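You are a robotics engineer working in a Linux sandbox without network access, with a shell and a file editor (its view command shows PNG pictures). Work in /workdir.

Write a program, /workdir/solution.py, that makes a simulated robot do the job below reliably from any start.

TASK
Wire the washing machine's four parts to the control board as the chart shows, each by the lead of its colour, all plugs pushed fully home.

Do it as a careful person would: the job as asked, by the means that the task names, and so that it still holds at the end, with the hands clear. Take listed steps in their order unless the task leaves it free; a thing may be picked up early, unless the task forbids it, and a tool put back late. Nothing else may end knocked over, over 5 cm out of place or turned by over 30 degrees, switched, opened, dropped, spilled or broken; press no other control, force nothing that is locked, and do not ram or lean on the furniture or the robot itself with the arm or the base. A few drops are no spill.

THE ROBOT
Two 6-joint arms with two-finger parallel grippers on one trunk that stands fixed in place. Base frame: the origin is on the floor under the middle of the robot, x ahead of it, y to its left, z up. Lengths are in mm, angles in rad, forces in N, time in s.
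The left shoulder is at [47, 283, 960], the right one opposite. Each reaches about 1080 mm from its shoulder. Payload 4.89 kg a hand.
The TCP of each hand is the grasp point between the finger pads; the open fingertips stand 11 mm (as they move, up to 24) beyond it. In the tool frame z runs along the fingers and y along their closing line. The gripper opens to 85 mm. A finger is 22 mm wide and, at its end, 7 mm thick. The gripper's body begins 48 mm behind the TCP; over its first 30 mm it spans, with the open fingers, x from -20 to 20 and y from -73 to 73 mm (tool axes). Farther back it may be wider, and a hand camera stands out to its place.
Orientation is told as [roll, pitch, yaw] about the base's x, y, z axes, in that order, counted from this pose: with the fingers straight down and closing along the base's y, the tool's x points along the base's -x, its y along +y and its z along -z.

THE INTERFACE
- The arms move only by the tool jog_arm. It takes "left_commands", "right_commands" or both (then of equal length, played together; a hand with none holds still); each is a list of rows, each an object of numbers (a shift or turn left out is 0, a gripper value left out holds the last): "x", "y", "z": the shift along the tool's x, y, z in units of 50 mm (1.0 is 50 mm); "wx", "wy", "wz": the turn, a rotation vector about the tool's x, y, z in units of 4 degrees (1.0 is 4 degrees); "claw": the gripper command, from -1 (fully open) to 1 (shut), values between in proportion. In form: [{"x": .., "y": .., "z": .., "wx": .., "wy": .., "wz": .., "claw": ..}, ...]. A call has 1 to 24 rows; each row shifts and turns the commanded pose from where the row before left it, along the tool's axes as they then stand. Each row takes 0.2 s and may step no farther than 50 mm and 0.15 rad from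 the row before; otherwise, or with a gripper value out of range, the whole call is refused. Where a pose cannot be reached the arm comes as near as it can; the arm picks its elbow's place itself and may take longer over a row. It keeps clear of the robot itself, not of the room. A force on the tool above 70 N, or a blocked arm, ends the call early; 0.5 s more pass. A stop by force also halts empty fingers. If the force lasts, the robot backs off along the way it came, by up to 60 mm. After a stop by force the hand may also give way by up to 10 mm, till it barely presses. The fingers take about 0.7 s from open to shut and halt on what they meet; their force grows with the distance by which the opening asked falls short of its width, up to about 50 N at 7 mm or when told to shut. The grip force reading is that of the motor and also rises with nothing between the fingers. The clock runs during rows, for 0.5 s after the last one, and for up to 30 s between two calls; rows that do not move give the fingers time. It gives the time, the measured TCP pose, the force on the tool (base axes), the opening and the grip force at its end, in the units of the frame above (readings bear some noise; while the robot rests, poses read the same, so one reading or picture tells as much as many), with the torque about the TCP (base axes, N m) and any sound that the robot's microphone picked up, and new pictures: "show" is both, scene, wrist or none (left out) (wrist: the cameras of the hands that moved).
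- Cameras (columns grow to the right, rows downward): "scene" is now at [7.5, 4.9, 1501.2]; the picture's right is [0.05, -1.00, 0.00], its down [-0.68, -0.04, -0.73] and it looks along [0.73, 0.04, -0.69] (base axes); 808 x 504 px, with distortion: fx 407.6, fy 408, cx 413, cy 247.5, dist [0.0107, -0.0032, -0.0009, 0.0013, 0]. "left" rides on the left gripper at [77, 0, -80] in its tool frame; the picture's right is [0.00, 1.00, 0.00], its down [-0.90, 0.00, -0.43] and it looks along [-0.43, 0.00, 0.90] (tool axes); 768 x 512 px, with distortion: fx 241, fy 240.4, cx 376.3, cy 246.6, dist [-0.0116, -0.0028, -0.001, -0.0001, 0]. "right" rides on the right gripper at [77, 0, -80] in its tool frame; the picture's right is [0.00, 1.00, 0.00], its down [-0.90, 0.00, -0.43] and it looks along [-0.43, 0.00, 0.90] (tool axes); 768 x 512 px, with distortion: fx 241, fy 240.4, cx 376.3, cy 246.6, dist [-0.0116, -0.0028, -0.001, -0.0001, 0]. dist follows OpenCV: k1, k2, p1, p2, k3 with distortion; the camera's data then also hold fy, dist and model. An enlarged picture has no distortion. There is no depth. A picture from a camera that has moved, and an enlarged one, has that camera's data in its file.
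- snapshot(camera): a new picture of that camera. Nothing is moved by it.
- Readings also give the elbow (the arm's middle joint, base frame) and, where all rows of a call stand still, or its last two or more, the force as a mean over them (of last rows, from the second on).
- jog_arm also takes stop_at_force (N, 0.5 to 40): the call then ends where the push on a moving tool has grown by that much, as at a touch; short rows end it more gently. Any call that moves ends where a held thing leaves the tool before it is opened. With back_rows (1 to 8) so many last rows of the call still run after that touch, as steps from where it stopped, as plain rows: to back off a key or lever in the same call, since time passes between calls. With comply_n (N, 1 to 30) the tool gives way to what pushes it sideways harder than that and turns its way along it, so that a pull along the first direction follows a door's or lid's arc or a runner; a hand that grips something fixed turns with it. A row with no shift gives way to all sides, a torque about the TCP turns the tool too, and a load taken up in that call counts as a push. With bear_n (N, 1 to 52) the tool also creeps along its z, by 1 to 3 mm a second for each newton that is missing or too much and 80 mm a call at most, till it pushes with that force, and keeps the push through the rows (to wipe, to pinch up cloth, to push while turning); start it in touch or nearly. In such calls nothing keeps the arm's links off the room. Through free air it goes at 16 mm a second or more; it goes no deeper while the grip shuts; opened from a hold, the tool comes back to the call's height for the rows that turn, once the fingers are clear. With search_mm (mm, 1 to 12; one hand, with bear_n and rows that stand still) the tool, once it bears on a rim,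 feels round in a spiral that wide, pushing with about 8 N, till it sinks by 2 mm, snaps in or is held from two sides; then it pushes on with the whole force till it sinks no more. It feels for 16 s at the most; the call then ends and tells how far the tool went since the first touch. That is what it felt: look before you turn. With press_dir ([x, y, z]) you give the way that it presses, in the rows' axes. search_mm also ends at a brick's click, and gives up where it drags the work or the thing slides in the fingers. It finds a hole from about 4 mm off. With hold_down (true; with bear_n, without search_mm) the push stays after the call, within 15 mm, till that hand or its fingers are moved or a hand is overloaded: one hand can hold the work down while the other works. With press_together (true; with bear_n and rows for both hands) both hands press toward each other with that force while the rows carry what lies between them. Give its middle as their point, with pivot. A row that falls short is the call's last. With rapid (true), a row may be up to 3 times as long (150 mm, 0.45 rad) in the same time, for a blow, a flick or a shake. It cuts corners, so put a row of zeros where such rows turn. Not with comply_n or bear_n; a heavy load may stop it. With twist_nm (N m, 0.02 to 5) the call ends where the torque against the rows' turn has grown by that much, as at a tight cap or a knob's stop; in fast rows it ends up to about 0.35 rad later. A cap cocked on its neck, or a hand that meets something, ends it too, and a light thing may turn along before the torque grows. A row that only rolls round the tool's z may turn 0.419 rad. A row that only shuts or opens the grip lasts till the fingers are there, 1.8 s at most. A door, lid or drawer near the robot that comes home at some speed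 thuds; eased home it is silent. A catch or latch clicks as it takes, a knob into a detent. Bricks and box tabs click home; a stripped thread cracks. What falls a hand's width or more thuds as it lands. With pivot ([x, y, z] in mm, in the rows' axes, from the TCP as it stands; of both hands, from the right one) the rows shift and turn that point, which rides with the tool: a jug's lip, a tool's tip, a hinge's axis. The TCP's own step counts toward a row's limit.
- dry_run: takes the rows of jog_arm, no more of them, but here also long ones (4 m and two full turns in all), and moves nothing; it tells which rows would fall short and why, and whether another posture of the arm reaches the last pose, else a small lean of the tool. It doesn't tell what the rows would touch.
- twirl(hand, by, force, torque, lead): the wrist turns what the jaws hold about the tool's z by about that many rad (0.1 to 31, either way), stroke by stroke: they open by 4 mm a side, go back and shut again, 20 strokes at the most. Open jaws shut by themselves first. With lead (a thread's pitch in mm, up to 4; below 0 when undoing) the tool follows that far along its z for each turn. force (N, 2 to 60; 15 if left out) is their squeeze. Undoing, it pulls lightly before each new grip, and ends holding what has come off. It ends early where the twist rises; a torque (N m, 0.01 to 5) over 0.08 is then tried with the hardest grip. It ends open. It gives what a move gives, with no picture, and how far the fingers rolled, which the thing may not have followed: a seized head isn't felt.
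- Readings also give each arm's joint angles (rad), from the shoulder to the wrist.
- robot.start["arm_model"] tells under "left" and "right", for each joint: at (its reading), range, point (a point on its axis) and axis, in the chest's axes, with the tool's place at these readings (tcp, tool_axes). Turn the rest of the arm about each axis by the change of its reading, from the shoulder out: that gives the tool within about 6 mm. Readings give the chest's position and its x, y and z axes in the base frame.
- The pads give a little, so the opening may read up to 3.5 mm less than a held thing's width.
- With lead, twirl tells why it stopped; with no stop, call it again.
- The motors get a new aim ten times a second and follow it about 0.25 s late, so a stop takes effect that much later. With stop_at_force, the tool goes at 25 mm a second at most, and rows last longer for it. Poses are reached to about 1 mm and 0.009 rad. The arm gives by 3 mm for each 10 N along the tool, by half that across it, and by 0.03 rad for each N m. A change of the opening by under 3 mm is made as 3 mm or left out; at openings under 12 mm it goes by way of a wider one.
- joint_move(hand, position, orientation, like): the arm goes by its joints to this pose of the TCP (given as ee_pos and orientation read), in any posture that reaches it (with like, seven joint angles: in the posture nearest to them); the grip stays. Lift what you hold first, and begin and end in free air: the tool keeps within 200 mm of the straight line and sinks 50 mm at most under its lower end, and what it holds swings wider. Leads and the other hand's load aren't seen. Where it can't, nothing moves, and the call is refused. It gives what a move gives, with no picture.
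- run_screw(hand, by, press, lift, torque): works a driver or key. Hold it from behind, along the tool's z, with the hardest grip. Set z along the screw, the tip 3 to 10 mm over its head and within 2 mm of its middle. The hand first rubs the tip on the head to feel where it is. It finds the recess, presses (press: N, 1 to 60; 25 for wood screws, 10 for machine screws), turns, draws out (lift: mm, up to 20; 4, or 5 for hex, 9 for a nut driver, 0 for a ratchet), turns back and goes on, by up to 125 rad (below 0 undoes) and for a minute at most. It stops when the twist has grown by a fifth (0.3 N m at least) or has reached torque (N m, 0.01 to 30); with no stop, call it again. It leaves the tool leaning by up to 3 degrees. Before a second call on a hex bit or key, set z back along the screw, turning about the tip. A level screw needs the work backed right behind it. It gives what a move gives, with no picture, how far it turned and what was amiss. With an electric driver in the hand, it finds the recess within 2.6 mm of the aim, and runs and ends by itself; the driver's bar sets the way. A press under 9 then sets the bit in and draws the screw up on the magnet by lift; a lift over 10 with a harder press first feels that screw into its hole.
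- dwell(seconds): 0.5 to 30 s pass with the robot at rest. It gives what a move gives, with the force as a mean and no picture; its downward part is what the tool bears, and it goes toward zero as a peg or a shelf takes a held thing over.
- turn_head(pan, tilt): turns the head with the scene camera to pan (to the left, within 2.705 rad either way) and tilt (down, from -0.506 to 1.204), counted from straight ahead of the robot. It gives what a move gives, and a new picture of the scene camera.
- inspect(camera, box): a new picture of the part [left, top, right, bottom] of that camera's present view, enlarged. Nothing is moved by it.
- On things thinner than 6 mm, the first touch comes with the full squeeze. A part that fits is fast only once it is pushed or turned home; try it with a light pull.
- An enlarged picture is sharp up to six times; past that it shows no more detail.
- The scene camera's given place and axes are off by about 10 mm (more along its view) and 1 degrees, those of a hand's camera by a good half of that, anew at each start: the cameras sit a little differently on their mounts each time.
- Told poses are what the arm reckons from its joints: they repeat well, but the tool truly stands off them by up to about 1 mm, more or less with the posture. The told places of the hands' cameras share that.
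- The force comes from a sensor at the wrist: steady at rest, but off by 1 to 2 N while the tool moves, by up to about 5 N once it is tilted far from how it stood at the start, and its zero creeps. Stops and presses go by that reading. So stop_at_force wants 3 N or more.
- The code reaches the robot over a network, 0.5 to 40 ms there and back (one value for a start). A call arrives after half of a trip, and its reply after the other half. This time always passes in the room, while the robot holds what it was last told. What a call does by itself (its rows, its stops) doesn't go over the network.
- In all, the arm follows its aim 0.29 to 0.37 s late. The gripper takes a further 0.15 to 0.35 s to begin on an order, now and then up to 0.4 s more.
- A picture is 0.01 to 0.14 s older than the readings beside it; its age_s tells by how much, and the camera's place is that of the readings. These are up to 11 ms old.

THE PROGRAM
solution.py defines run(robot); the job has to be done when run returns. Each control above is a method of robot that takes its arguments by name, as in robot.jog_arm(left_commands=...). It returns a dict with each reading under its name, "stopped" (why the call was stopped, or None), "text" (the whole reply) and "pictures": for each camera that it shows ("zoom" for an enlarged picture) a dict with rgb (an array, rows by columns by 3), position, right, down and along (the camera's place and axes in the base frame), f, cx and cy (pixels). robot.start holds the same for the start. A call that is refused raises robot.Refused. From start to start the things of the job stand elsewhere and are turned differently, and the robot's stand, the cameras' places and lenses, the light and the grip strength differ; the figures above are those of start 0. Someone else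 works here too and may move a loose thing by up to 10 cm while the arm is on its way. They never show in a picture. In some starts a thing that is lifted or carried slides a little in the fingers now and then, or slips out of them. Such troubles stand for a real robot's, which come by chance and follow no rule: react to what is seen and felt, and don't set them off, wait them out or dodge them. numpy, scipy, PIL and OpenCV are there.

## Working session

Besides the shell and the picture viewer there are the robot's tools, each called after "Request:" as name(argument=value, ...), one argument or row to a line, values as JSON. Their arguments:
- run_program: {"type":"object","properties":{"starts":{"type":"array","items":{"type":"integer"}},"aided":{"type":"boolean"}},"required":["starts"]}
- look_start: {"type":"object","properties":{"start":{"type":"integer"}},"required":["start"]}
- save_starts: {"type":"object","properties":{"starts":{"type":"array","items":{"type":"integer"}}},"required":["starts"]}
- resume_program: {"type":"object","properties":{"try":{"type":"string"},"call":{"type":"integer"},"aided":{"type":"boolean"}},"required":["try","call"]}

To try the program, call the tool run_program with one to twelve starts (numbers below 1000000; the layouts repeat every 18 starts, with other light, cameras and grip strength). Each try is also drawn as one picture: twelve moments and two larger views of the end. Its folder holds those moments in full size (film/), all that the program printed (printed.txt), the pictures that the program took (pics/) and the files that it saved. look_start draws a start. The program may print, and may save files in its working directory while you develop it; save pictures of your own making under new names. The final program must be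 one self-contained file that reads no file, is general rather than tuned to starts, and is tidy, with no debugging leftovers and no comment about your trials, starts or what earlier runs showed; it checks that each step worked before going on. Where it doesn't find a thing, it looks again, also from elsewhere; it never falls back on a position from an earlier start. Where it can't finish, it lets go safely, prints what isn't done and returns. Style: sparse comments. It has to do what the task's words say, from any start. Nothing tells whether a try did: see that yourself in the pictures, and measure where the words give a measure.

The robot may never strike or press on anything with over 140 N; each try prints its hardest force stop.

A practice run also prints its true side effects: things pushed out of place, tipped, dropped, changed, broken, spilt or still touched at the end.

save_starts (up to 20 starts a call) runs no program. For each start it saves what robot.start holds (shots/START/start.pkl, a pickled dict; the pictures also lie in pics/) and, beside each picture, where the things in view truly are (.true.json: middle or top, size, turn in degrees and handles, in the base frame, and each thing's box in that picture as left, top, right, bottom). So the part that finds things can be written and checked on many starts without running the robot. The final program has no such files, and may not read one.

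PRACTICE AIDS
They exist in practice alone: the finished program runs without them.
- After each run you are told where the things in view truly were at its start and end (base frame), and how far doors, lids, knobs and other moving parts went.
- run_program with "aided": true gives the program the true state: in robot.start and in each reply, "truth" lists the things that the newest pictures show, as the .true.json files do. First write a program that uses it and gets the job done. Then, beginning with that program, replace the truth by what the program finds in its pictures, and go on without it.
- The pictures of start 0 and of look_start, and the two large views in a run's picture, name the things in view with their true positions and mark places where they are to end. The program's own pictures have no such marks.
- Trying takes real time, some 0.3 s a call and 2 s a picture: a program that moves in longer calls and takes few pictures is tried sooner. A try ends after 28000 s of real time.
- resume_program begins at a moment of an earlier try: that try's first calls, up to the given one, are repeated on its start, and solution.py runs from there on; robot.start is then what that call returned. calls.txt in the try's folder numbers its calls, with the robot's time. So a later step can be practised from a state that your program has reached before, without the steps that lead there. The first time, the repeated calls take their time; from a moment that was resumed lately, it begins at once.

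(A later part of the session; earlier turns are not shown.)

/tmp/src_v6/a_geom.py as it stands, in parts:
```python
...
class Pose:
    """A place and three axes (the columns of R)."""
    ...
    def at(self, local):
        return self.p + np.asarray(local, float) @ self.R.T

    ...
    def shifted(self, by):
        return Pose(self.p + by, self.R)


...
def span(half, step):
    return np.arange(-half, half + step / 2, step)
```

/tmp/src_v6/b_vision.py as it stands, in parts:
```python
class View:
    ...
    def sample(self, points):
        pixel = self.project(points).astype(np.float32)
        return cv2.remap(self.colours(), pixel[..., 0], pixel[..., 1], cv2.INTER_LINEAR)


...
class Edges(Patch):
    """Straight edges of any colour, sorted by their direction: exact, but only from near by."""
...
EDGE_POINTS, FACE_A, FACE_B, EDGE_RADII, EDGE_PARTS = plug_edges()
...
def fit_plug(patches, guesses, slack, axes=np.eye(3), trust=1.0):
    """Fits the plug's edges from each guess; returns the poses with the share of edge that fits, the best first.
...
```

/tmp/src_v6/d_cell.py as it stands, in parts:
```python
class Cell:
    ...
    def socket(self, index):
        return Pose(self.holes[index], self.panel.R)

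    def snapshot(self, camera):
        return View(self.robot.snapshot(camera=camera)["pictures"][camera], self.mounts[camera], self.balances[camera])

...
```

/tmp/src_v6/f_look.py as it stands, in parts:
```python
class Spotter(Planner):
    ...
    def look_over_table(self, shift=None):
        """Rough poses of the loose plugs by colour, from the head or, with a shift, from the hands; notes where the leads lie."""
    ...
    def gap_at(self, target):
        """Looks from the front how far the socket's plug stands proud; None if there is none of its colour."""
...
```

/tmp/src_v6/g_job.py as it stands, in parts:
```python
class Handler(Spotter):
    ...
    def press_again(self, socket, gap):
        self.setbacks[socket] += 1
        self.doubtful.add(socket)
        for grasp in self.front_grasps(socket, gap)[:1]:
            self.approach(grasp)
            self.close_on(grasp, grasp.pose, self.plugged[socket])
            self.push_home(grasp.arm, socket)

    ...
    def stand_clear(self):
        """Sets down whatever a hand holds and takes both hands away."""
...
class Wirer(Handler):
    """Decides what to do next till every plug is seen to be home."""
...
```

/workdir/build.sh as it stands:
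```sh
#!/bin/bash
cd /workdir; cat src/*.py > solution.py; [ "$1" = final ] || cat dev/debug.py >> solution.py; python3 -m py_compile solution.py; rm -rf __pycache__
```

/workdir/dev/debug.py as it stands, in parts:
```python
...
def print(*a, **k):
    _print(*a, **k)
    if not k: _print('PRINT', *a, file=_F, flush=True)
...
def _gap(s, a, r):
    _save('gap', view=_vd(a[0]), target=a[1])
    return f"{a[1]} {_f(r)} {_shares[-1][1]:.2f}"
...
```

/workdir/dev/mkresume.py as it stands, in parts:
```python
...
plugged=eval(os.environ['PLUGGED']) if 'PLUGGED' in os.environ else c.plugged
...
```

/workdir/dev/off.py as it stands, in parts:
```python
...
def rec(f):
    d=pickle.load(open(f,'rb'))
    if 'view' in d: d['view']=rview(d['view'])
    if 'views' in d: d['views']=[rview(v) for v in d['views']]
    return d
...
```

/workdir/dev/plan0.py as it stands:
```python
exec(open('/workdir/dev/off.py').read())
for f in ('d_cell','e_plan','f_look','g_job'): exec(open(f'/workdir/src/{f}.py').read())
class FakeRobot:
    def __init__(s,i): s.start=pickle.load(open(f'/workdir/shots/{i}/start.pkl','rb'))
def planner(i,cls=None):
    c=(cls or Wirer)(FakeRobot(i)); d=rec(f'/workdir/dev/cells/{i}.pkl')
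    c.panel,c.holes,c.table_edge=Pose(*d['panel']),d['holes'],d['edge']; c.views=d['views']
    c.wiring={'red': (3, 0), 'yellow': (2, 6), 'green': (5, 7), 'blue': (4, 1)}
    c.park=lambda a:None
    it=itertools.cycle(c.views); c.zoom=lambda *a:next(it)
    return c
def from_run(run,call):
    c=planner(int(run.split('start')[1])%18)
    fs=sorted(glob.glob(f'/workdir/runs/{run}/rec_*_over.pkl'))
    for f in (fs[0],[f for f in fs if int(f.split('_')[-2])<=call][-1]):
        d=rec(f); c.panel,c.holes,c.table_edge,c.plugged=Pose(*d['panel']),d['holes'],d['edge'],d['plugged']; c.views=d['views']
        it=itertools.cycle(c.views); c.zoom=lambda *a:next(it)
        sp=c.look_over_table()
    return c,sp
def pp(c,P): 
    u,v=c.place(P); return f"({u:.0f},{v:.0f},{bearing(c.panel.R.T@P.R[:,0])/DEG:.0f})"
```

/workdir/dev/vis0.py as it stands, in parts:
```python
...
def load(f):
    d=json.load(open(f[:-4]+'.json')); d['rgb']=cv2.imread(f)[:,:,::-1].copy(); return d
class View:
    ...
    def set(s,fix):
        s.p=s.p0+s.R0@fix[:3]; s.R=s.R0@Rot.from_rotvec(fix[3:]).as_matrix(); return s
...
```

```bash
cd /workdir && ls runs/027_start43 | head -20; cat runs/027_start43/trace.txt | cut -c1-230 | sed -n 1,200p | head -150
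```

```text
calls.txt
film
film.png
pics
printed.txt
rec_038_over.pkl
rec_044_loose.pkl
rec_049_again.pkl
rec_055_held.pkl
rec_067_over.pkl
rec_073_loose.pkl
rec_076_again.pkl
rec_082_held.pkl
rec_094_over.pkl
rec_100_loose.pkl
rec_103_again.pkl
rec_115_over.pkl
rec_121_loose.pkl
rec_125_again.pkl
rec_131_held.pkl
[33 80s] survey  -> [839.6  -9.9 787. ]
[38 80s] look_over_table  -> r:(-83,-403,7|-86,0,-0)(-101,-56,8|92,0,-0) y:(-136,-402,8|-79,-1,-0)(-192,-60,8|100,0,-0) g:(-132,424,8|93,0,0)(-119,75,7|-88,0,0) b:(-182,389,8|88,-0,0)(-189,41,7|-91,0,0) X  P []
[38 80s] ATTEMPT (blue, (-189,41,7|-91,0,0), (-182,389,8|88,-0,0))
[44 106s] locate ((-189,42,8|-91,-0,1), 0.74) 
[44 106s] Move(5.3 r46w18 4)
[49 121s] look_again  -> [-0.7 -0.3 -0. ] 0.83 
[52 127s] close_on  -> r46w18 open 18.0 F 50.1 dgrip [ 0.1  0.  -0.3]
[55 138s] measure_grip  -> [-0.8  0.  26.4] 44.0 => [-2.5  0.9 25.8] 49.0 0.67 open 18.0 
      [58]  [840.4 -55.1 825.4] F [ 0.9 -3.8  1.2] o 18.0 stopped in row 9 (right hand): the force on the tool changed by as much as was asked; the 
      [59] 20 [839.8 -59.2 811.1] F [ 2.  -3.2  1.4] o 18.0 the right tool went since the first touch: [-0.5, -4.1, -14.1] / heard: snap / stopped in row 3 (right hand): it sank and bears again, or is held from two sides; the com
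[59 153s] enter  -> True tip [ -0.6   0.6 -13.1] spare 133
      [60] 30 [839.9 -59.5 809. ] F [ 8.6 13.6 27. ] o 18.0 
[64 172s] push_home  -> 4 snap True
[67 176s] look_over_table  -> r:(-83,-403,8|-86,0,-0)(-101,-56,8|92,0,-0) y:(-136,-402,7|-80,-0,-0)(-192,-60,7|100,0,-0) g:(-132,424,7|92,-0,0)(-119,75,8|-88,0,-0) b:(-142,236,8|133,0,-0) X b/g[-135.  234.] P [('b', 22)]
[67 176s] ATTEMPT (blue, (-142,236,8|133,0,-0), None)
[73 186s] locate ((-144,236,11|121,-13,-0), 0.72) 
[73 186s] Move(4.1 l58w18 1)
[76 195s] look_again  -> [-0.4 -0.4 -0. ] 0.82 
[79 200s] close_on  -> l58w18 open 18.0 F 50.4 dgrip [0.3 0.  0.2]
[82 209s] measure_grip  -> [-6.   0.  27.5] 32.0 => [-6.4 -0.2 27.3] 31.9 0.87 open 18.0 
[85 218s] enter  -> True tip [ 0.5 -0.1 -7.7] spare 137
      [86] 30 [840.3 180.4 817.8] F [-7.7  0.6 29.3] o 18.0 heard: snap
[91 237s] push_home  -> 1 snap True
[94 242s] look_over_table  -> r:(-83,-403,8|-86,0,-0)(-101,-56,7|92,0,-0) y:(-136,-401,7|-80,-0,-0)(-192,-60,7|99,0,-0) g:(-132,424,7|92,-0,0)(-119,75,7|-88,0,-0) X  P []
[94 242s] ATTEMPT (red, (-101,-56,7|92,0,-0), (-83,-403,8|-86,0,-0))
[100 258s] locate ((-101,-55,8|93,0,-1), 0.70) 
[100 258s] Move(4.8 r15w18 (-160,320,8|95,-0,0))
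[103 268s] look_again  -> [-0.5 -0.6 -0. ] 0.80 
[106 274s] close_on  -> r15w18 open 18.0 F 49.3 dgrip [ 0.6 -0.  -0.4]
[111 301s] lay_down  -> 
[115 308s] look_over_table  -> r:(-159,321,7|97,-0,-0)(-130,-23,8|-85,-0,0) y:(-136,-402,7|-81,-0,-0)(-192,-60,7|99,0,-0) g:(-132,424,7|93,0,0)(-119,75,7|-88,0,-0) X r/g[-138.  232.] r/g[-136.  157.] P []
[115 308s] ATTEMPT (red, (-130,-23,8|-85,-0,0), (-159,321,7|97,-0,-0))
[121 319s] locate ((-130,-22,8|-86,-0,1), 0.73) 
[121 319s] Move(3.2 r52w18 3)
[125 328s] look_again  -> [-1.1 -0.8 -0. ] 0.85 
[128 334s] close_on  -> r52w18 open 18.0 F 50.3 dgrip [-0.5 -0.   0.1]
[131 342s] measure_grip  -> [-2.9 -0.  26.5] 38.0 => [-2.9  1.  26.8] 38.2 0.88 open 18.0 
      [134]  [840.7  -4.9 829.3] F [ 1.7 -0.9  1.8] o 18.0 stopped in row 10 (right hand): the force on the tool changed by as much as was asked; the
      [135] 20 [840.2  -5.3 821.7] F [ 0.8 -1.   2.8] o 18.0 the right tool went since the first touch: [0.1, -0.4, -5.7] / stopped in row 3 (right hand): it sank and bears again, or is held from two sides; the com
[135 357s] enter  -> True tip [-0.6  0.3 -9.3] spare 102
      [136] 30 [840.3  -5.8 816.9] F [-4.  -2.2 23.1] o 18.0 heard: snap
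[141 377s] push_home  -> 3 snap True
[144 382s] look_over_table  -> r:(-138,277,7|120,0,-0) y:(-136,-401,7|-79,-1,-0)(-192,-59,7|99,0,-0) g:(-132,424,8|93,0,0)(-119,75,7|-88,0,0) X r/g[-126.  260.] P [('r', 75)]
[144 382s] ATTEMPT (red, (-138,277,7|120,0,-0), None)
[150 391s] locate ((-137,278,8|120,-0,0), 0.70) 
[150 391s] Move(2.6 l58w18 0)
[153 400s] look_again  -> [-0.3 -0.6  0. ] 0.85 
[156 406s] close_on  -> l58w18 open 18.0 F 49.3 dgrip [-0.9 -0.   0.3]
[159 414s] measure_grip  -> [-7.2 -0.  27.5] 32.0 => [-7.  -0.6 27.1] 32.1 0.91 open 18.0 
[162 423s] enter  -> True tip [ 0.2 -1.  -7.3] spare 144
      [163] 30 [840.2 285.1 817.4] F [-7.5  0.5 23.6] o 18.0 heard: snap
[168 443s] push_home  -> 0 snap True
[171 447s] look_over_table  -> y:(-136,-401,8|-81,-0,-0)(-192,-60,7|100,0,-0) g:(-132,424,7|92,-0,0)(-119,75,7|-88,0,-0) X  P []
[171 447s] ATTEMPT (green, (-119,75,7|-88,0,-0), (-132,424,7|92,-0,0))
[177 462s] locate ((-119,76,8|-88,-0,1), 0.68) 
[177 462s] Move(5.4 r15w18 (-100,-320,8|-88,-0,0))
[182 478s] look_again  -> [-0.6 -0.7 -0. ] 0.73 
[185 484s] close_on  -> r15w18 open 18.0 F 49.6 dgrip [ 0.2 -0.  -0.1]
[190 512s] lay_down  -> 
[193 516s] look_over_table  -> y:(-136,-402,7|-80,-0,-0)(-192,-60,8|99,0,-0) g:(-100,-321,8|-85,0,-0)(-114,22,8|91,0,0) X  P []
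[193 516s] ATTEMPT (green, (-114,22,8|91,0,0), (-100,-321,8|-85,0,-0))
[199 528s] locate ((-114,23,8|91,0,-1), 0.68) 
[199 528s] Move(3.6 l40w18 5)
[203 538s] look_again  -> [-0.4 -0.7 -0. ] 0.80 
[206 543s] close_on  -> l40w18 open 18.0 F 49.8 dgrip [ 0.  -0.  -0.2]
[209 557s] measure_grip  -> [ 0.5 -0.  26.5] 50.0 => [ 4.9 -0.7 27.8] 65.0 0.77 open 18.0 
[209 557s] enter  -> False tip [-95.6   8.    5. ] spare 179
[210 557s] measure_grip  -> [ 0.5 -0.  26.5] 50.0 => [ 3.9 -0.7 28.6] 62.5 0.74 open 18.0 
[210 557s] enter  -> False tip [-95.7   5.7   4.9] spare 179
      [213]  [682.4  12.9 774.6] F [-0.2 -0.5 -0.5] o 18.0 stopped in row 6 (left hand): the force on the tool changed by as much as was asked; the c
[215 575s] lay_down  -> 
[215 575s] put_back  -> 
PRINT the green plug hasn't found its socket
[218 580s] look_over_table  -> y:(-136,-402,8|-80,-0,-0)(-192,-60,8|99,0,-0) g:(-92,-292,8|-76,0,-0)(-162,44,8|104,0,-0) X  P []
[218 580s] ATTEMPT (green, (-92,-292,8|-76,0,-0), (-162,44,8|104,0,-0))
[224 592s] locate ((-92,-291,8|-78,0,1), 0.66) 
[224 592s] Move(4.8 r58w18 7)
[228 602s] look_again  -> [-1.3 -0.9 -0. ] 0.81 
[231 608s] close_on  -> r58w18 open 18.0 F 49.5 dgrip [-1.  -0.   0.1]
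[234 620s] measure_grip  -> [-4.7 -0.  25.8] 32.0 => [-4.4  0.8 25.8] 34.0 0.86 open 18.0 
[237 629s] enter  -> True tip [-0.2  0.5 -7.2] spare 141
      [238] 30 [ 840.  -297.8  817. ] F [-4.9  0.9 23.3] o 18.0 heard: snap
[243 648s] push_home  -> 7 snap True
[246 653s] look_over_table  -> y:(-136,-401,8|-80,-1,-0)(-192,-60,8|100,0,-0) g:(-137,-15,7|121,0,-0) X  P [('g', -250)]
[246 653s] ATTEMPT (green, (-137,-15,7|121,0,-0), None)
[252 663s] locate ((-137,-14,8|121,-0,0), 0.64) 
[252 663s] Move(5.0 r58w18 5)
[255 672s] look_again  -> [-0.5 -0.4  0. ] 0.77 
[258 678s] close_on  -> r58w18 open 18.0 F 50.4 dgrip [-0.4  0.  -0.2]
[261 690s] measure_grip  -> [-4.2  0.  25.4] 32.0 => [-4.6  0.7 25.1] 34.8 0.86 open 18.0 
[264 698s] enter  -> True tip [-0.3 -0.6 -6.8] spare 124
      [265] 30 [ 840.2 -101.1  816.6] F [-5.5 -2.7 22.2] o 18.0 heard: snap
[270 718s] push_home  -> 5 snap True
[273 722s] look_over_table  -> y:(-136,-402,8|-80,-0,-0)(-192,-59,7|99,0,-0) g:(116,-265,19|87,-0,0)(32,-80,19|-166,0,0) X  P []
[273 722s] ATTEMPT (yellow, (-192,-59,7|99,0,-0), (-136,-402,8|-80,-0,-0))
[279 735s] locate ((-191,-58,8|99,0,-0), 0.70) 
[279 735s] Move(2.2 l15w18 (-160,80,8|93,-0,0))
[284 750s] look_again  -> [-1.  -0.7  0. ] 0.77 
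[287 756s] close_on  -> l15w18 open 18.0 F 49.9 dgrip [-0.2  0.  -0.7]
[291 773s] lay_down  -> 
[294 778s] look_over_table  -> y:(-142,-262,7|-89,-0,-0)(-160,81,8|95,-0,-0) g:(116,-265,19|88,-0,0)(33,-80,20|-167,0,0) X  P []
[294 778s] ATTEMPT (yellow, (-160,81,8|95,-0,-0), (-142,-262,7|-89,-0,-0))
[300 788s] locate ((-160,82,8|96,0,-0), 0.74) 
[300 788s] Move(0.8 l58w18 2)
[304 798s] look_again  -> [-0.1 -0.5  0. ] 0.78 
[307 803s] close_on  -> l58w18 open 18.0 F 49.5 dgrip [ 0.1 -0.  -0.1]
[310 813s] measure_grip  -> [-3.7 -0.  25.5] 32.0 => [-3.7 -0.7 25.5] 31.7 0.87 open 18.0 
[313 822s] enter  -> True tip [-0.2 -0.7 -7.1] spare 117
      [314] 30 [840.3  78.2 817.9] F [-9.9  1.8 24.9] o 18.0 heard: snap
[319 842s] push_home  -> 2 snap True
[322 847s] look_over_table  -> y:(-125,-184,7|-125,0,0) g:(116,-266,19|88,-0,0)(32,-80,20|-166,0,0) X  P [('y', 25)]
[322 847s] ATTEMPT (yellow, (-125,-184,7|-125,0,0), None)
[328 856s] locate ((-124,-183,8|-124,0,-0), 0.73) 
[328 856s] Move(0.5 r46w18 6)
[331 865s] look_again  -> [-1.2 -0.2  0. ] 0.88 
[334 871s] close_on  -> r46w18 open 18.0 F 49.4 dgrip [ 0.4 -0.  -0.6]
[337 879s] measure_grip  -> [-0.5 -0.  26.1] 44.0 => [-0.7  1.  27.2] 44.1 0.77 open 18.0 
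[340 888s] enter  -> True tip [-0.4 -0.1 -7. ] spare 143
      [341] 30 [ 840.5 -200.1  817.7] F [-5.5 -2.8 22.5] o 18.0 heard: snap
[346 908s] push_home  -> 6 snap True
[349 917s] gap_under  -> 0 0.19 0.82
[351 921s] gap_under  -> 1 0.47 0.79
[353 925s] gap_under  -> 2 0.46 0.82
[355 929s] gap_under  -> 3 1.00 0.79
[358 941s] gap_under  -> 4 0.75 0.80
[360 945s] gap_under  -> 5 0.05 0.80
[362 949s] gap_under  -> 6 -0.22 0.69
[364 953s] gap_under  -> 7 0.72 0.74
PRINT all four leads are wired
```

```bash
cd /workdir && cat dev/mont.py; ls dev; ls runs/027_start43 | grep gap; cat runs/027_start43/printed.txt
```

```text
import sys,cv2,numpy as np
out,cols,w=sys.argv[1],int(sys.argv[2]),int(sys.argv[3])
ims=[]
for f in sys.argv[4:]:
    im=cv2.imread(f); h=int(w*2/3)
    s=min(w/im.shape[1],h/im.shape[0])
    im=cv2.resize(im,None,fx=s,fy=s,interpolation=cv2.INTER_AREA)
    c=np.zeros((h,w,3),np.uint8); c[:im.shape[0],:im.shape[1]]=im[:h,:w]
    cv2.putText(c,f.split('/')[-1][:-4],(3,14),0,0.5,(255,0,255),1)
    ims.append(c)
while len(ims)%cols: ims.append(np.zeros_like(ims[0]))
cv2.imwrite(out,np.vstack([np.hstack(ims[i:i+cols]) for i in range(0,len(ims),cols)]))
all18.py
base.py
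c1.py
c2.py
c3.py
cells
cross.py
debug.py
e1.py
e2.py
e3.py
e4.py
e5.py
ed.py
h1.py
h2.py
h3.py
h4.py
h5.py
h6.py
h7.py
h8.py
h9.py
k1.py
kin.py
last.sh
mkresume.py
mont.py
off.py
ov.py
over.py
p1.py
p2.py
p3.py
p4.py
panels.pkl
plan0.py
recs.py
s1.py
scenes.py
steps.py
sum.py
t1.py
t2.py
t3.py
t4.py
t5.py
t6.py
t7.py
u1.py
u2.py
vis0.py
x1.py
x2.py
rec_349_gap.pkl
rec_351_gap.pkl
rec_353_gap.pkl
rec_355_gap.pkl
rec_358_gap.pkl
rec_360_gap.pkl
rec_362_gap.pkl
rec_364_gap.pkl
the green plug hasn't found its socket
all four leads are wired
```

```bash
cd /workdir && cat dev/recs.py; cat > dev/g1.py <<'E'
import sys,glob,pickle,cv2,numpy as np
ims=[]
for f in sorted(glob.glob(sys.argv[1]+'/rec_*_gap.pkl')):
    d=pickle.load(open(f,'rb')); im=cv2.imdecode(np.frombuffer(d['view']['rgb'],np.uint8),1)[...,::-1].copy()
    h,w=im.shape[:2]; im=im[h//2-150:h//2+170,w//2-160:w//2+160].copy()
    cv2.putText(im,f"{d['call']} s{d['target']}",(3,14),0,0.5,(255,0,255),1); ims.append(im)
while len(ims)%4: ims.append(ims[0]*0)
cv2.imwrite('v/a.png',np.vstack([np.hstack(ims[i:i+4]) for i in range(0,len(ims),4)]))
E
python3 dev/g1.py runs/027_start43
```

```text
exec(open('/workdir/dev/off.py').read())
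ims=[]
for f in sys.argv[1:]:
    d=rec(f)
    for v in d.get('views',[d.get('view')]): ims.append(label(cv2.resize(v.rgb[:,:,::-1],(540,360),interpolation=cv2.INTER_AREA),f[5:]))
sheet(ims,3)
```

View /workdir/v/a.png

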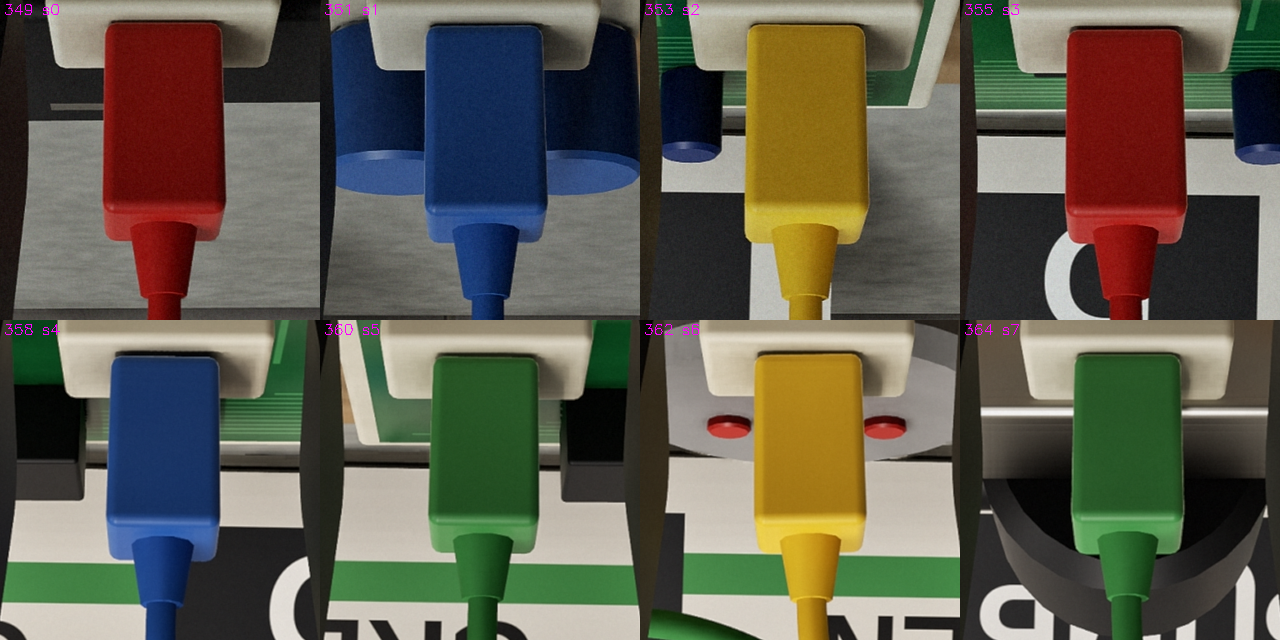

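```bash
cd /workdir && cat dev/mkresume.py dev/steps.py dev/x2.py dev/off.py dev/ed.py; ls shots | tr '\n' ' '; tail -5 runs/027_start43/calls.txt | cut -c1-200
```

```text
# python3 dev/mkresume.py RUN CALL [extra.py]: solution.py that goes on from that moment with the run's knowledge
import os,base64,zlib
exec(open('/workdir/dev/plan0.py').read())
run,call=sys.argv[1],int(sys.argv[2]); n=int(run.split('start')[1])
base=os.environ.get('BASE',run)
c,_=from_run(base,10000 if base!=run else call)
st=pickle.load(open(f'/workdir/shots/{n if os.path.exists(f"/workdir/shots/{n}") else n%18}/start.pkl','rb'))
for k,p in st['pictures'].items():
    j=json.load(open(f'/workdir/runs/{base}/pics/000_{k}.json'))
    st['pictures'][k]={**j,'rgb':p['rgb'].shape}
def plain(v): return v.tolist() if isinstance(v,np.ndarray) else {k:plain(x) for k,x in v.items()} if isinstance(v,dict) else v
mounts,bal={},{}
def note(name,v):
    m=v.told.inverse()@v.pose; mounts[name]=np.r_[m.p,rotvec_of(m.R)]; bal[name]=v.balance
note('scene',c.views[0])
for f in sorted(glob.glob(f'/workdir/runs/{base}/rec_*_held.pkl')):
    d=rec(f); note(d['arm'],d['view'])
plugged=eval(os.environ['PLUGGED']) if 'PLUGGED' in os.environ else c.plugged
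S=dict(start=plain(st),mounts=plain(mounts),bal=plain(bal),panel=(c.panel.p.tolist(),c.panel.R.tolist()),holes=c.holes.tolist(),edge=float(c.table_edge),
       plugged=plugged,wiring=c.wiring,call=call,fixtures={k:cv2.imencode('.png',m)[1].tobytes() for k,m in c.fixtures.items()})
blob=base64.b64encode(zlib.compress(repr(S).encode())).decode()
code=''.join(open(f).read() for f in sorted(glob.glob('/workdir/src/*.py')))+open('/workdir/dev/debug.py').read()+f'''
import base64,zlib
def _init3(self, robot):
    S=eval(zlib.decompress(base64.b64decode({blob!r})))
    for p in S['start']['pictures'].values(): p['rgb']=np.zeros(p['rgb'],np.uint8)
    spy=_Spy(robot); spy.start=S['start']; spy.n=S['call']; _init(self,spy); _W[0]=self
    for a in self.arms: a.reply=robot.start if 'left_ee_pos' in robot.start else robot.dwell(seconds=0.5); a.aim=a.pose
    self.mounts.update({{k:np.array(v) for k,v in S['mounts'].items()}}); self.balances.update({{k:np.array(v) for k,v in S['bal'].items()}})
    self.panel,self.holes,self.table_edge,self.plugged,self.wiring=Pose(*S['panel']),np.array(S['holes']),S['edge'],S['plugged'],S['wiring']
    self.fixtures={{k:cv2.imdecode(np.frombuffer(b,np.uint8),0) for k,b in S['fixtures'].items()}}
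Wirer.__init__=_init3
'''+''.join(open(f).read() for f in sys.argv[3:])
open('/workdir/solution.py','w').write(code); print(plugged,list(mounts))
STEPS=12

def run(robot):
    w = Wirer(robot)
    for _ in range(STEPS):
        if not w.undone(): break
        try: w.advance()
        except (Trouble, robot.Refused) as trouble:
            print(trouble); w.stand_clear()
    w.stand_clear(); w.look_over_table()
import sys,pickle,glob,json,time
for f in ('a_geom','b_vision','c_arm'): exec(open(f'/workdir/src/{f}.py').read())
np.set_printoptions(precision=2,suppress=True,linewidth=160)
sys.path.insert(0,'/workdir/dev')
from vis0 import load
M0={'left':np.r_[-0.6,5.1,2.1,np.radians([.1,.6,-.3])],'right':np.r_[-0.8,.4,6.8,np.radians([-.5,.8,.2])],'scene':np.r_[4.6,1.6,14.5,np.radians([-.6,.3,-1.3])]}
def eul(P): return f"{P.p} {Rotation.from_matrix(P.R).as_euler('xyz')/DEG}"
def box_lines(lo,hi):
    c=np.array(list(itertools.product(*zip(lo,hi))),float)
    return [(c[i],c[j]) for i in range(8) for j in range(i) if bin(i^j).count('1')==1]
def draw(view,P,img=None,col=(255,0,255),scale=1):
    if img is None: img=cv2.resize(view.rgb[:,:,::-1].copy(),None,fx=scale,fy=scale,interpolation=cv2.INTER_CUBIC)
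    L=box_lines(-BODY,BODY)+box_lines([12,-6,-4],[25,6,4])+[(np.array([-12,0,0.]),np.array([-20,0,0.]))]
    for a,b in L:
        a,b=[tuple(np.rint(((view.project(P.at(q))+.5)*scale-.5)*16).astype(int).tolist()) for q in (a,b)]
        cv2.line(img,a,b,col,1,cv2.LINE_AA,4)
    return img
def draw2(view,patch,P,scale=1.5,img=None,col=(255,0,255)):
    if img is None: img=cv2.resize(view.rgb[:,:,::-1].copy(),None,fx=scale,fy=scale,interpolation=cv2.INTER_CUBIC)
    pts,nr,sh=visible_edges(patch,P.p[None],P.R[None])
    W=P.at(pts[0]); e,_,d,s=patch.misses(W[None],(nr@P.R.T))
    for k in np.nonzero(sh[0])[0]:
        a=tuple(np.rint(((view.project(W[k])+.5)*scale-.5)*16).astype(int).tolist())
        cv2.circle(img,a,32,(255,255,0) if d[0,k]<.35 else col,-1,cv2.LINE_AA,4)
    return img
def bracket(cam,start=0):
    st=pickle.load(open(f'/workdir/shots/{start%18}/start.pkl','rb'))
    Rm=Rotation.from_euler("xyz", st[f"{cam}_orientation"]).as_matrix()
    return Pose(st[f"{cam}_ee_pos"], Rm @ tool_axes(math.pi, 0)).inverse()@View(st['pictures'][cam]).told
def gp(px,pz,th,roll=0):
    n=np.array([math.sin(th*DEG),0,math.cos(th*DEG)]); R_=np.column_stack([n,Y,np.cross(n,Y)])
    return Pose([px,0,pz],R_@plug_axes(0,0,roll*DEG))
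def g(P): return f"{P.p} {math.atan2(P.R[0,0],P.R[2,0])/DEG:.1f}"
def crop(im,c0,w,h):
    c0=c0.astype(int); return np.pad(im,((h,h),(w,w),(0,0)))[c0[1]+h//2:c0[1]+h//2+h,c0[0]+w//2:c0[0]+w//2+w]
def rview(d):
    v=View.__new__(View); v.__dict__.update(d); v.told=Pose(*d['told']); v.pose=Pose(*d['pose'])
    v.rgb=cv2.imdecode(np.frombuffer(d['rgb'],np.uint8),1); return v
def rec(f):
    d=pickle.load(open(f,'rb'))
    if 'view' in d: d['view']=rview(d['view'])
    if 'views' in d: d['views']=[rview(v) for v in d['views']]
    return d
def sheet(ims,cols,out='/workdir/v/a.png'):
    ims=list(ims)
    while len(ims)%cols: ims.append(0*ims[0])
    cv2.imwrite(out,np.vstack([np.hstack(ims[i:i+cols]) for i in range(0,len(ims),cols)]))
def label(im,t):
    im=np.ascontiguousarray(im); cv2.putText(im,t,(3,14),0,.5,(255,0,255),1); return im
def sub(path, old, new, count=1):
    path='/workdir/'+path; s=open(path).read(); assert s.count(old)>=1, (path, old[:60]); open(path,'w').write(s.replace(old,new,count))
def cut(path, start, end, new):
    path='/workdir/'+path; s=open(path).read(); i=s.index(start); j=len(s) if end is None else s.index(end,i+1); open(path,'w').write(s[:i]+new+s[j:])
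A,B,C,D,P,F,G=['src/'+n+'.py' for n in ('a_geom','b_vision','c_arm','d_cell','e_plan','f_look','g_job')]
0 1 10 11 12 13 14 15 16 17 2 20 22 26 3 4 5 6 7 8 9 361 949.1 s jog_arm
362 949.1 s inspect
363 953.4 s jog_arm
364 953.4 s inspect
365 958.3 s jog_arm
```

Request:
save_starts(
  starts=[43],
)

```text
shots/43: start.pkl, pics/000_scene.true.json, pics/000_right.true.json, pics/000_left.true.json
```

```bash
cd /workdir && cat > dev/x3.py <<'E'

def run(robot):
    w = Wirer(robot)
    def tell(tag):
        robot.snapshot(camera='scene'); w.robot.snapshot(camera='scene')
        for t in w.robot.truth:
            if 'plug' in t['name'] or 'socket' in t['name']: print(tag, {k: v for k, v in t.items() if k != 'box'})
    tell('before')
    w.press_again(4, 0.75)
    w.stand_clear()
    tell('after')
    print(w.gap_at(4)); w.stand_clear()
E
python3 dev/mkresume.py 027_start43 365 dev/x3.py
```

```text
{4: 'blue', 1: 'blue', 3: 'red', 0: 'red', 7: 'green', 5: 'green', 2: 'yellow'} ['scene', 'right', 'left']
```

Request:
resume_program(
  try="027_start43",
  call=365,
  aided=true,
)

```text
start 43: the program crashed; ended at 958 s after 2 calls; force stops 0; side effects: none; picture: runs/029_start43/film.png
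truly, at the start (base frame, mm): red lead middle [747.0, -240.0, 743.0]; red plug middle [738.0, -63.0, 747.0], turned 3.0 degrees; red plug middle [757.0, -416.0, 747.0], turned -177.0 degrees; blue lead middle [655.0, 205.0, 743.0]; blue plug middle [658.0, 381.0, 747.0], turned -1.0 degrees; blue plug middle [651.0, 28.0, 747.0], turned 179.0 degrees; yellow lead middle [676.0, -241.0, 743.0]; yellow plug middle [648.0, -66.0, 747.0], turned 9.0 degrees; yellow plug middle [704.0, -415.0, 747.0], turned -171.0 degrees; green lead middle [715.0, 239.0, 743.0]; green plug middle [708.0, 415.0, 747.0], turned 2.0 degrees; green plug middle [721.0, 63.0, 747.0], turned -178.0 degrees
truly, at the end (base frame, mm): red lead middle [852.0, 142.0, 861.0]; red plug middle [840.0, 265.0, 796.0], turned 0.0 degrees; red plug middle [840.0, 14.0, 796.0], turned 180.0 degrees; blue lead middle [887.0, 71.0, 834.0]; blue plug middle [840.0, 160.0, 796.0], turned 0.0 degrees; blue plug middle [839.0, -35.0, 797.0], turned 180.0 degrees; yellow lead middle [837.0, -63.0, 867.0]; yellow plug middle [840.0, 62.0, 796.0], turned -1.0 degrees; yellow plug middle [840.0, -180.0, 796.0], turned -180.0 degrees; green lead middle [860.0, -167.0, 845.0]; green plug middle [840.0, -83.0, 796.0], turned 180.0 degrees; green plug middle [840.0, -280.0, 796.0], turned 180.0 degrees
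before {'name': 'red plug', 'centre': [840.0, 265.0, 796.0], 'size': [18.0, 15.0, 45.0], 'yaw': 0.0, 'tilt': 0, 'foot_top_z': [773.0, 818.0]}
before {'name': 'red plug', 'centre': [840.0, 14.0, 796.0], 'size': [18.0, 15.0, 45.0], 'yaw': 180.0, 'tilt': 1, 'foot_top_z': [773.0, 818.0]}
before {'name': 'blue plug', 'centre': [840.0, 160.0, 796.0], 'size': [18.0, 15.0, 45.0], 'yaw': 0.0, 'tilt': 0, 'foot_top_z': [773.0, 818.0]}
before {'name': 'blue plug', 'centre': [839.0, -35.0, 797.0], 'size': [18.0, 15.0, 45.0], 'yaw': 180.0, 'tilt': 3, 'foot_top_z': [774.0, 819.0]}
before {'name': 'yellow plug', 'centre': [840.0, 62.0, 796.0], 'size': [18.0, 15.0, 45.0], 'yaw': -1.0, 'tilt': 0, 'foot_top_z': [773.0, 818.0]}
before {'name': 'yellow plug', 'centre': [840.0, -180.0, 796.0], 'size': [18.0, 15.0, 45.0], 'yaw': -180.0, 'tilt': 1, 'foot_top_z': [773.0, 818.0]}
before {'name': 'green plug', 'centre': [840.0, -83.0, 796.0], 'size': [18.0, 15.0, 45.0], 'yaw': 180.0, 'tilt': 1, 'foot_top_z': [773.0, 818.0]}
before {'name': 'green plug', 'centre': [840.0, -280.0, 796.0], 'size': [18.0, 15.0, 45.0], 'yaw': 180.0, 'tilt': 1, 'foot_top_z': [773.0, 818.0]}
Traceback (most recent call last):
  File "solution.py", line 1828, in run
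    w.press_again(4, 0.75)
    ~~~~~~~~~~~~~^^^^^^^^^
  File "solution.py", line 1739, in g
    try: r = f(self, *a, **k)
             ~^^^^^^^^^^^^^^^
  File "solution.py", line 1525, in press_again
    for grasp in self.front_grasps(socket, gap)[:1]:
                 ~~~~~~~~~~~~~~~~~^^^^^^^^^^^^^
  File "solution.py", line 1046, in front_grasps
    options = self.grasps(self.plugged[socket], seat_pose(self.socket(socket), 1).shifted(Z * gap), (35, 45, 28, 55))
  File "solution.py", line 1031, in grasps
    found, rise = [], 5.5 if self.crowding(colour, plug) > 0.3 else 2.5
                             ~~~~~~~~~~~~~^^^^^^^^^^^^^^
  File "solution.py", line 1014, in crowding
    cable, body = (others[colour].query(spots)[0].min() for others in (self.other_leads, self.other_plugs))
    ^^^^^^^^^^^
  File "solution.py", line 1014, in <genexpr>
    cable, body = (others[colour].query(spots)[0].min() for others in (self.other_leads, self.other_plugs))
                   ~~~~~~^^^^^^^^
KeyError: 'blue'
```

```bash
cd /workdir && cat > dev/x3.py <<'E'

def run(robot):
    w = Wirer(robot)
    def tell(tag):
        w.robot.snapshot(camera='scene')
        for t in w.robot.truth:
            if 'blue plug' in t['name']: print(tag, {k: v for k, v in t.items() if k != 'box'})
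    w.plugged[6] = 'yellow'
    w.look_over_table()
    tell('before')
    w.press_again(4, 0.75)
    w.stand_clear()
    tell('after')
    print(w.gap_at(4)); w.stand_clear()
    print(open('trace.txt').read())
E
python3 dev/mkresume.py 027_start43 365 dev/x3.py
```

```text
{4: 'blue', 1: 'blue', 3: 'red', 0: 'red', 7: 'green', 5: 'green', 2: 'yellow'} ['scene', 'right', 'left']
```

Request:
resume_program(
  try="027_start43",
  call=365,
  aided=true,
)

```text
start 43: the program ran to its end; ended at 1018 s after 26 calls; force stops 0; side effects: none; picture: runs/030_start43/film.png
truly, at the start (base frame, mm): red lead middle [747.0, -240.0, 743.0]; red plug middle [738.0, -63.0, 747.0], turned 3.0 degrees; red plug middle [757.0, -416.0, 747.0], turned -177.0 degrees; blue lead middle [655.0, 205.0, 743.0]; blue plug middle [658.0, 381.0, 747.0], turned -1.0 degrees; blue plug middle [651.0, 28.0, 747.0], turned 179.0 degrees; yellow lead middle [676.0, -241.0, 743.0]; yellow plug middle [648.0, -66.0, 747.0], turned 9.0 degrees; yellow plug middle [704.0, -415.0, 747.0], turned -171.0 degrees; green lead middle [715.0, 239.0, 743.0]; green plug middle [708.0, 415.0, 747.0], turned 2.0 degrees; green plug middle [721.0, 63.0, 747.0], turned -178.0 degrees
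truly, at the end (base frame, mm): red lead middle [852.0, 142.0, 861.0]; red plug middle [840.0, 265.0, 796.0], turned 0.0 degrees; red plug middle [840.0, 14.0, 796.0], turned 180.0 degrees; blue lead middle [887.0, 71.0, 838.0]; blue plug middle [840.0, 160.0, 796.0], turned 0.0 degrees; blue plug middle [840.0, -34.0, 796.0], turned -180.0 degrees; yellow lead middle [837.0, -63.0, 867.0]; yellow plug middle [840.0, 62.0, 796.0], turned -1.0 degrees; yellow plug middle [840.0, -180.0, 796.0], turned -180.0 degrees; green lead middle [860.0, -167.0, 845.0]; green plug middle [840.0, -83.0, 796.0], turned 180.0 degrees; green plug middle [840.0, -280.0, 796.0], turned 180.0 degrees
before {'name': 'blue plug', 'centre': [840.0, 160.0, 796.0], 'size': [18.0, 15.0, 45.0], 'yaw': 0.0, 'tilt': 0, 'foot_top_z': [773.0, 818.0]}
before {'name': 'blue plug', 'centre': [839.0, -35.0, 797.0], 'size': [18.0, 15.0, 45.0], 'yaw': 180.0, 'tilt': 3, 'foot_top_z': [774.0, 819.0]}
after {'name': 'blue plug', 'centre': [840.0, 160.0, 796.0], 'size': [18.0, 15.0, 45.0], 'yaw': 0.0, 'tilt': 0, 'foot_top_z': [773.0, 818.0]}
after {'name': 'blue plug', 'centre': [840.0, -34.0, 796.0], 'size': [18.0, 15.0, 45.0], 'yaw': -180.0, 'tilt': 0, 'foot_top_z': [773.0, 818.0]}
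-0.3504763298362832
[367 0s] look_over_table  -> g:(32,-80,20|-165,0,0) X  P []
PRINT before {'name': 'blue plug', 'centre': [840.0, 160.0, 796.0], 'size': [18.0, 15.0, 45.0], 'yaw': 0.0, 'tilt': 0, 'foot_top_z': [773.0, 818.0]}
PRINT before {'name': 'blue plug', 'centre': [839.0, -35.0, 797.0], 'size': [18.0, 15.0, 45.0], 'yaw': 180.0, 'tilt': 3, 'foot_top_z': [774.0, 819.0]}
[374 971s] close_on  -> r35w15 open 14.9 F 50.0 dgrip [-0.3 -0.  -1.1]
      [375] 30 [821.1 -34.1 814.3] F [-1.5 -1.3 29. ] o 14.9 
      [376] 38 [821.  -34.1 813.9] F [-2.6 -2.7 37.2] o 14.9 
      [381] 36 [825.9 -33.6 832. ] F [-3.1 -2.9 34.8] o 7.7 
      [382] 52 [825.2 -34.  831.1] F [-3.9 -4.6 52.1] o 8.4 
[383 986s] press_on_back  -> corner [ 0.  -0.  22.9] open 7.9
[386 1002s] push_home  -> 4 snap False
[386 1002s] press_again (4, 0.75) -> None
PRINT after {'name': 'blue plug', 'centre': [840.0, 160.0, 796.0], 'size': [18.0, 15.0, 45.0], 'yaw': 0.0, 'tilt': 0, 'foot_top_z': [773.0, 818.0]}
PRINT after {'name': 'blue plug', 'centre': [840.0, -34.0, 796.0], 'size': [18.0, 15.0, 45.0], 'yaw': -180.0, 'tilt': 0, 'foot_top_z': [773.0, 818.0]}
[390 1012s] gap_under  -> 4 -0.35 0.71
PRINT -0.3504763298362832
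```

```bash
cd /workdir && ./build.sh && cat > dev/g2.py <<'E'
exec(open('/workdir/dev/off.py').read())
def rim(view, socket):
    zs=span(3,0.1); out=[]
    for side in (-1,1):
        pts=socket.at(np.stack(np.broadcast_arrays(10.5, side*np.arange(9.5,12.6,0.25)[None], zs[:,None]),-1))
        prof=np.log(view.sample(pts).mean(1)+15)
        c=np.linalg.norm(np.gradient(cv2.GaussianBlur(prof[:,None,:],(0,0),1.2)[:,0],axis=0),axis=1)
        out.append((zs[c.argmax()],c.max()))
    return out
import os
for run in sorted(set(os.path.dirname(f) for p in sys.argv[1:] for f in glob.glob(p+'/rec_*_gap.pkl'))):
    row=[]
    for f in sorted(glob.glob(run+'/rec_*_gap.pkl')):
        d=rec(f); k=d['target']; socket=Pose(d['holes'][k],d['panel'][1]); v=d['view']
        wide=socket.R[:,0]; seat=Pose(socket.p+Z*12,np.column_stack([-Z,wide,np.cross(-Z,wide)]))
        plug,share=fit_plug([Edges(v,seat.p)],[seat.shifted(Z*g_) for g_ in range(12)],[0.5,0.5,10,0.01,0.01,0.02],trust=1.0*(EDGE_PARTS!='nose'))[0]
        gap=plug.p[2]-seat.p[2]; r=rim(v,socket)
        best=max(r,key=lambda x:x[1])[0]
        row.append(f"{k}:{gap:.2f}[{r[0][0]:.1f},{r[1][0]:.1f}]={gap-best:.2f}")
    print(run[5:],' '.join(row))
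E
python3 dev/g2.py 'runs/02*' 'runs/030*'
```

```text
020_start19 0:0.00[-0.3,-0.3]=0.30 1:0.19[0.1,0.1]=0.09 2:0.57[0.6,0.6]=-0.03 3:0.57[0.6,2.1]=-0.03 4:0.74[0.7,0.7]=0.04 5:0.43[0.4,0.5]=0.03 6:0.31[2.3,2.4]=-1.99 7:0.74[1.5,1.6]=-0.86
020_start22 0:-0.08[-0.1,-0.1]=0.02 1:0.09[0.1,0.1]=-0.01 2:0.42[-0.2,-0.2]=0.62 3:0.39[0.3,0.2]=0.09 4:-0.30[0.2,0.2]=-0.50 5:0.00[0.1,0.1]=-0.10 6:5.56[0.4,0.4]=5.16 6:0.95[0.2,-1.6]=0.75 6:0.94[2.7,0.2]=0.74 7:0.35[1.4,1.5]=-1.15 0:-0.19[-0.1,-0.2]=-0.09 1:-0.02[0.0,0.0]=-0.02 2:1.47[0.1,0.1]=1.37 3:-0.00[0.2,0.3]=-0.20 4:-0.14[0.0,0.1]=-0.14 5:0.38[0.2,0.3]=0.18 6:0.09[2.7,2.7]=-2.61 7:0.60[1.7,1.8]=-1.20
020_start23 0:-0.31[-0.3,-0.4]=-0.01 1:-0.09[0.0,0.0]=-0.09 2:-0.13[0.0,0.0]=-0.13 3:-0.37[-0.4,0.3]=0.03 4:-0.13[-0.2,-0.3]=0.07 5:0.09[0.1,0.2]=-0.11 6:0.01[0.3,-0.4]=-0.29 7:0.19[1.3,1.4]=-1.21
020_start24 0:-0.01[0.3,0.3]=-0.31 1:0.36[0.8,0.8]=-0.44 2:0.53[0.6,1.0]=-0.07 3:0.70[0.7,0.9]=-0.00 4:0.57[1.0,1.1]=-0.43 5:1.04[0.8,0.9]=0.14 6:0.86[0.9,0.8]=-0.04 7:1.03[1.9,2.0]=-0.87
020_start26 2:8.68[-1.0,0.0]=8.68 2:-1.03[-2.3,0.4]=1.27 2:1.08[1.4,0.3]=0.78
020_start28 0:0.32[0.3,0.3]=0.02 1:-0.32[0.1,0.1]=-0.42 2:-0.09[0.1,-0.1]=-0.19 3:0.10[0.0,-0.3]=0.10 4:0.33[0.5,0.2]=-0.17 5:0.40[0.5,0.5]=-0.10 6:0.31[2.8,2.8]=-2.49 7:0.51[1.3,1.3]=-0.79
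020_start29 0:0.61[0.5,0.5]=0.11 1:0.52[0.5,0.5]=0.02 2:0.63[0.6,1.5]=0.03 3:1.04[1.9,1.9]=-0.86 4:0.72[0.6,0.6]=0.12 5:0.48[0.5,0.5]=-0.02 6:0.70[2.8,2.7]=-2.00 7:0.34[1.3,1.4]=-0.96
020_start30 0:0.32[0.4,0.3]=-0.08 1:0.21[0.3,0.2]=-0.09 2:0.10[0.3,0.2]=-0.20 3:-0.06[0.4,0.3]=-0.46 4:0.44[0.5,0.8]=-0.06 5:0.56[0.6,0.5]=-0.04 6:0.57[2.8,2.8]=-2.23 7:0.85[1.4,1.4]=-0.55
020_start32 0:-0.01[0.0,-0.1]=-0.01 1:0.23[0.3,0.2]=-0.07 2:0.47[0.4,0.3]=0.07 3:0.20[0.6,1.6]=-0.40 4:0.62[0.8,0.8]=-0.18 5:0.90[0.7,0.7]=0.20 6:0.60[0.7,0.8]=-0.10 7:0.54[1.8,1.8]=-1.26
020_start34 0:-0.24[0.0,0.0]=-0.24 1:-0.19[-0.3,-0.4]=0.11 2:-0.35[-0.6,-0.5]=0.25 3:-0.48[-0.7,-0.4]=0.22 4:-0.49[-0.6,0.1]=0.11 5:-0.49[-0.7,-0.7]=0.21 6:0.21[2.7,2.7]=-2.49 7:-0.04[1.5,1.5]=-1.54
020_start35 0:0.15[0.0,0.0]=0.15 1:0.20[0.1,0.1]=0.10 2:0.17[0.1,0.1]=0.07 3:0.17[0.2,0.3]=-0.03 4:2.10[1.4,2.0]=0.70 5:1.51[1.3,1.3]=0.21 6:0.82[1.0,0.7]=-0.18 7:0.74[1.9,1.9]=-1.16
025_start26 0:-0.03[0.2,0.2]=-0.23 1:-0.08[0.0,0.0]=-0.08 2:0.23[0.3,0.3]=-0.07 3:0.16[0.1,2.8]=0.06 4:0.08[0.3,1.1]=-0.22 5:1.00[0.7,0.8]=0.20 6:0.62[2.6,2.7]=-1.98 7:0.55[1.7,1.8]=-1.15 5:0.48[0.5,0.6]=-0.02
026_start0 0:0.11[0.5,0.4]=-0.39 1:0.16[0.4,0.3]=-0.24 2:-0.20[0.0,-0.1]=-0.20 3:-0.15[-0.2,1.7]=0.05 4:-0.27[-0.2,-0.4]=-0.07 5:-0.33[-0.2,-0.2]=-0.13 6:0.10[2.7,2.7]=-2.60 7:-0.19[1.0,1.0]=-1.19
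027_start36 0:0.50[0.4,0.4]=0.10 1:0.35[0.4,0.4]=-0.05 2:0.37[0.5,0.5]=-0.13 3:0.67[0.5,1.6]=0.17 4:0.95[0.7,0.6]=0.25 5:-0.06[-0.1,-0.1]=0.04 6:-0.20[2.2,2.2]=-2.40 7:-0.00[1.0,1.0]=-1.00
027_start37 0:0.45[0.6,0.5]=-0.15 1:0.41[0.3,0.3]=0.11 2:-0.18[0.3,0.3]=-0.48 3:0.55[0.5,0.5]=0.05 4:-0.05[0.5,2.3]=-0.55 5:0.79[0.3,0.3]=0.49 6:0.62[0.5,-0.9]=0.12 7:0.42[1.3,1.3]=-0.88
027_start38 0:0.33[0.3,0.3]=0.03 1:1.09[0.4,0.4]=0.69 2:0.62[0.6,0.7]=0.02 3:0.67[0.6,2.3]=0.07 4:0.63[0.6,1.9]=0.03 5:0.22[0.5,0.6]=-0.28 6:0.47[2.4,2.4]=-1.93 7:0.34[1.5,1.5]=-1.16
027_start39 0:0.31[0.7,0.7]=-0.39 1:0.10[0.1,0.1]=0.00 2:-0.12[0.1,-0.1]=-0.22 3:0.14[-0.2,-0.3]=0.34 4:0.20[0.1,0.0]=0.10 5:0.01[0.0,0.0]=0.01 6:0.17[1.9,1.8]=-1.63 7:0.13[1.2,1.2]=-1.07
027_start40 0:-0.01[0.0,0.0]=-0.01 1:0.30[0.3,0.3]=-0.00 2:0.47[0.6,0.5]=-0.13 3:0.57[0.4,1.2]=0.17 4:0.33[0.3,0.3]=0.03 5:0.61[0.5,0.5]=0.11 6:0.28[0.4,0.2]=-0.12 7:0.16[1.4,1.4]=-1.24
027_start41 0:-0.11[0.4,0.4]=-0.51 1:0.39[0.5,0.4]=-0.11 2:-0.05[0.2,0.1]=-0.25 3:0.96[0.5,0.7]=0.46 4:0.24[0.4,0.4]=-0.16 5:0.25[0.3,0.3]=-0.05 6:0.43[0.3,-0.4]=0.13 7:0.57[1.7,1.7]=-1.13
027_start42 0:0.62[0.8,0.8]=-0.18 1:0.36[0.6,0.5]=-0.24 2:0.69[0.8,0.9]=-0.11 3:0.27[0.4,2.0]=-0.13 4:0.44[0.6,0.5]=-0.16 5:0.56[0.3,0.3]=0.26 6:0.20[0.2,0.0]=0.00 7:0.04[1.3,1.3]=-1.26
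027_start43 0:0.19[0.3,0.4]=-0.11 1:0.47[0.5,0.5]=-0.03 2:0.46[0.6,0.6]=-0.14 3:1.00[0.6,1.4]=0.40 4:0.75[0.1,0.1]=0.65 5:0.05[0.0,0.1]=0.05 6:-0.22[0.1,-0.1]=-0.32 7:0.72[2.7,1.3]=-0.58
027_start44 0:0.54[0.3,0.3]=0.24 1:0.44[0.4,0.4]=0.04 2:-0.14[0.4,0.3]=-0.54 3:0.16[0.5,0.4]=-0.34 4:-0.29[-0.1,0.1]=-0.19 5:0.12[0.0,0.1]=0.02 6:-0.01[2.6,2.7]=-2.61 7:-0.22[0.9,1.0]=-1.22
027_start45 0:0.03[0.3,0.2]=-0.27 1:-0.08[-0.1,-0.2]=0.02 2:-0.21[-0.3,-0.3]=0.09 3:-0.00[-0.3,-0.6]=0.30 4:-0.26[0.2,-0.1]=-0.46 5:-0.06[-0.1,-0.1]=0.04 6:-0.01[2.6,2.7]=-2.61 7:0.11[1.1,1.1]=-0.99
027_start47 0:0.06[0.0,0.0]=0.06 1:0.03[0.0,0.0]=0.03 2:0.09[0.1,0.1]=-0.01 3:0.00[0.1,0.2]=-0.10 4:0.12[0.1,0.6]=0.02 5:-0.29[-0.4,-0.4]=0.11 6:-0.16[2.0,2.0]=-2.16 7:-0.07[1.1,1.1]=-1.17
027_start51 0:0.28[0.2,0.2]=0.08 1:0.02[0.2,0.2]=-0.18 2:0.18[0.3,0.2]=-0.12 3:-0.19[0.2,-0.2]=-0.39 4:0.46[0.2,0.7]=0.26 5:0.25[0.0,0.0]=0.25 6:-0.31[1.7,1.7]=-2.01 7:0.09[2.7,2.7]=-2.61
030_start43 4:-0.35[-0.1,-0.1]=-0.25
```

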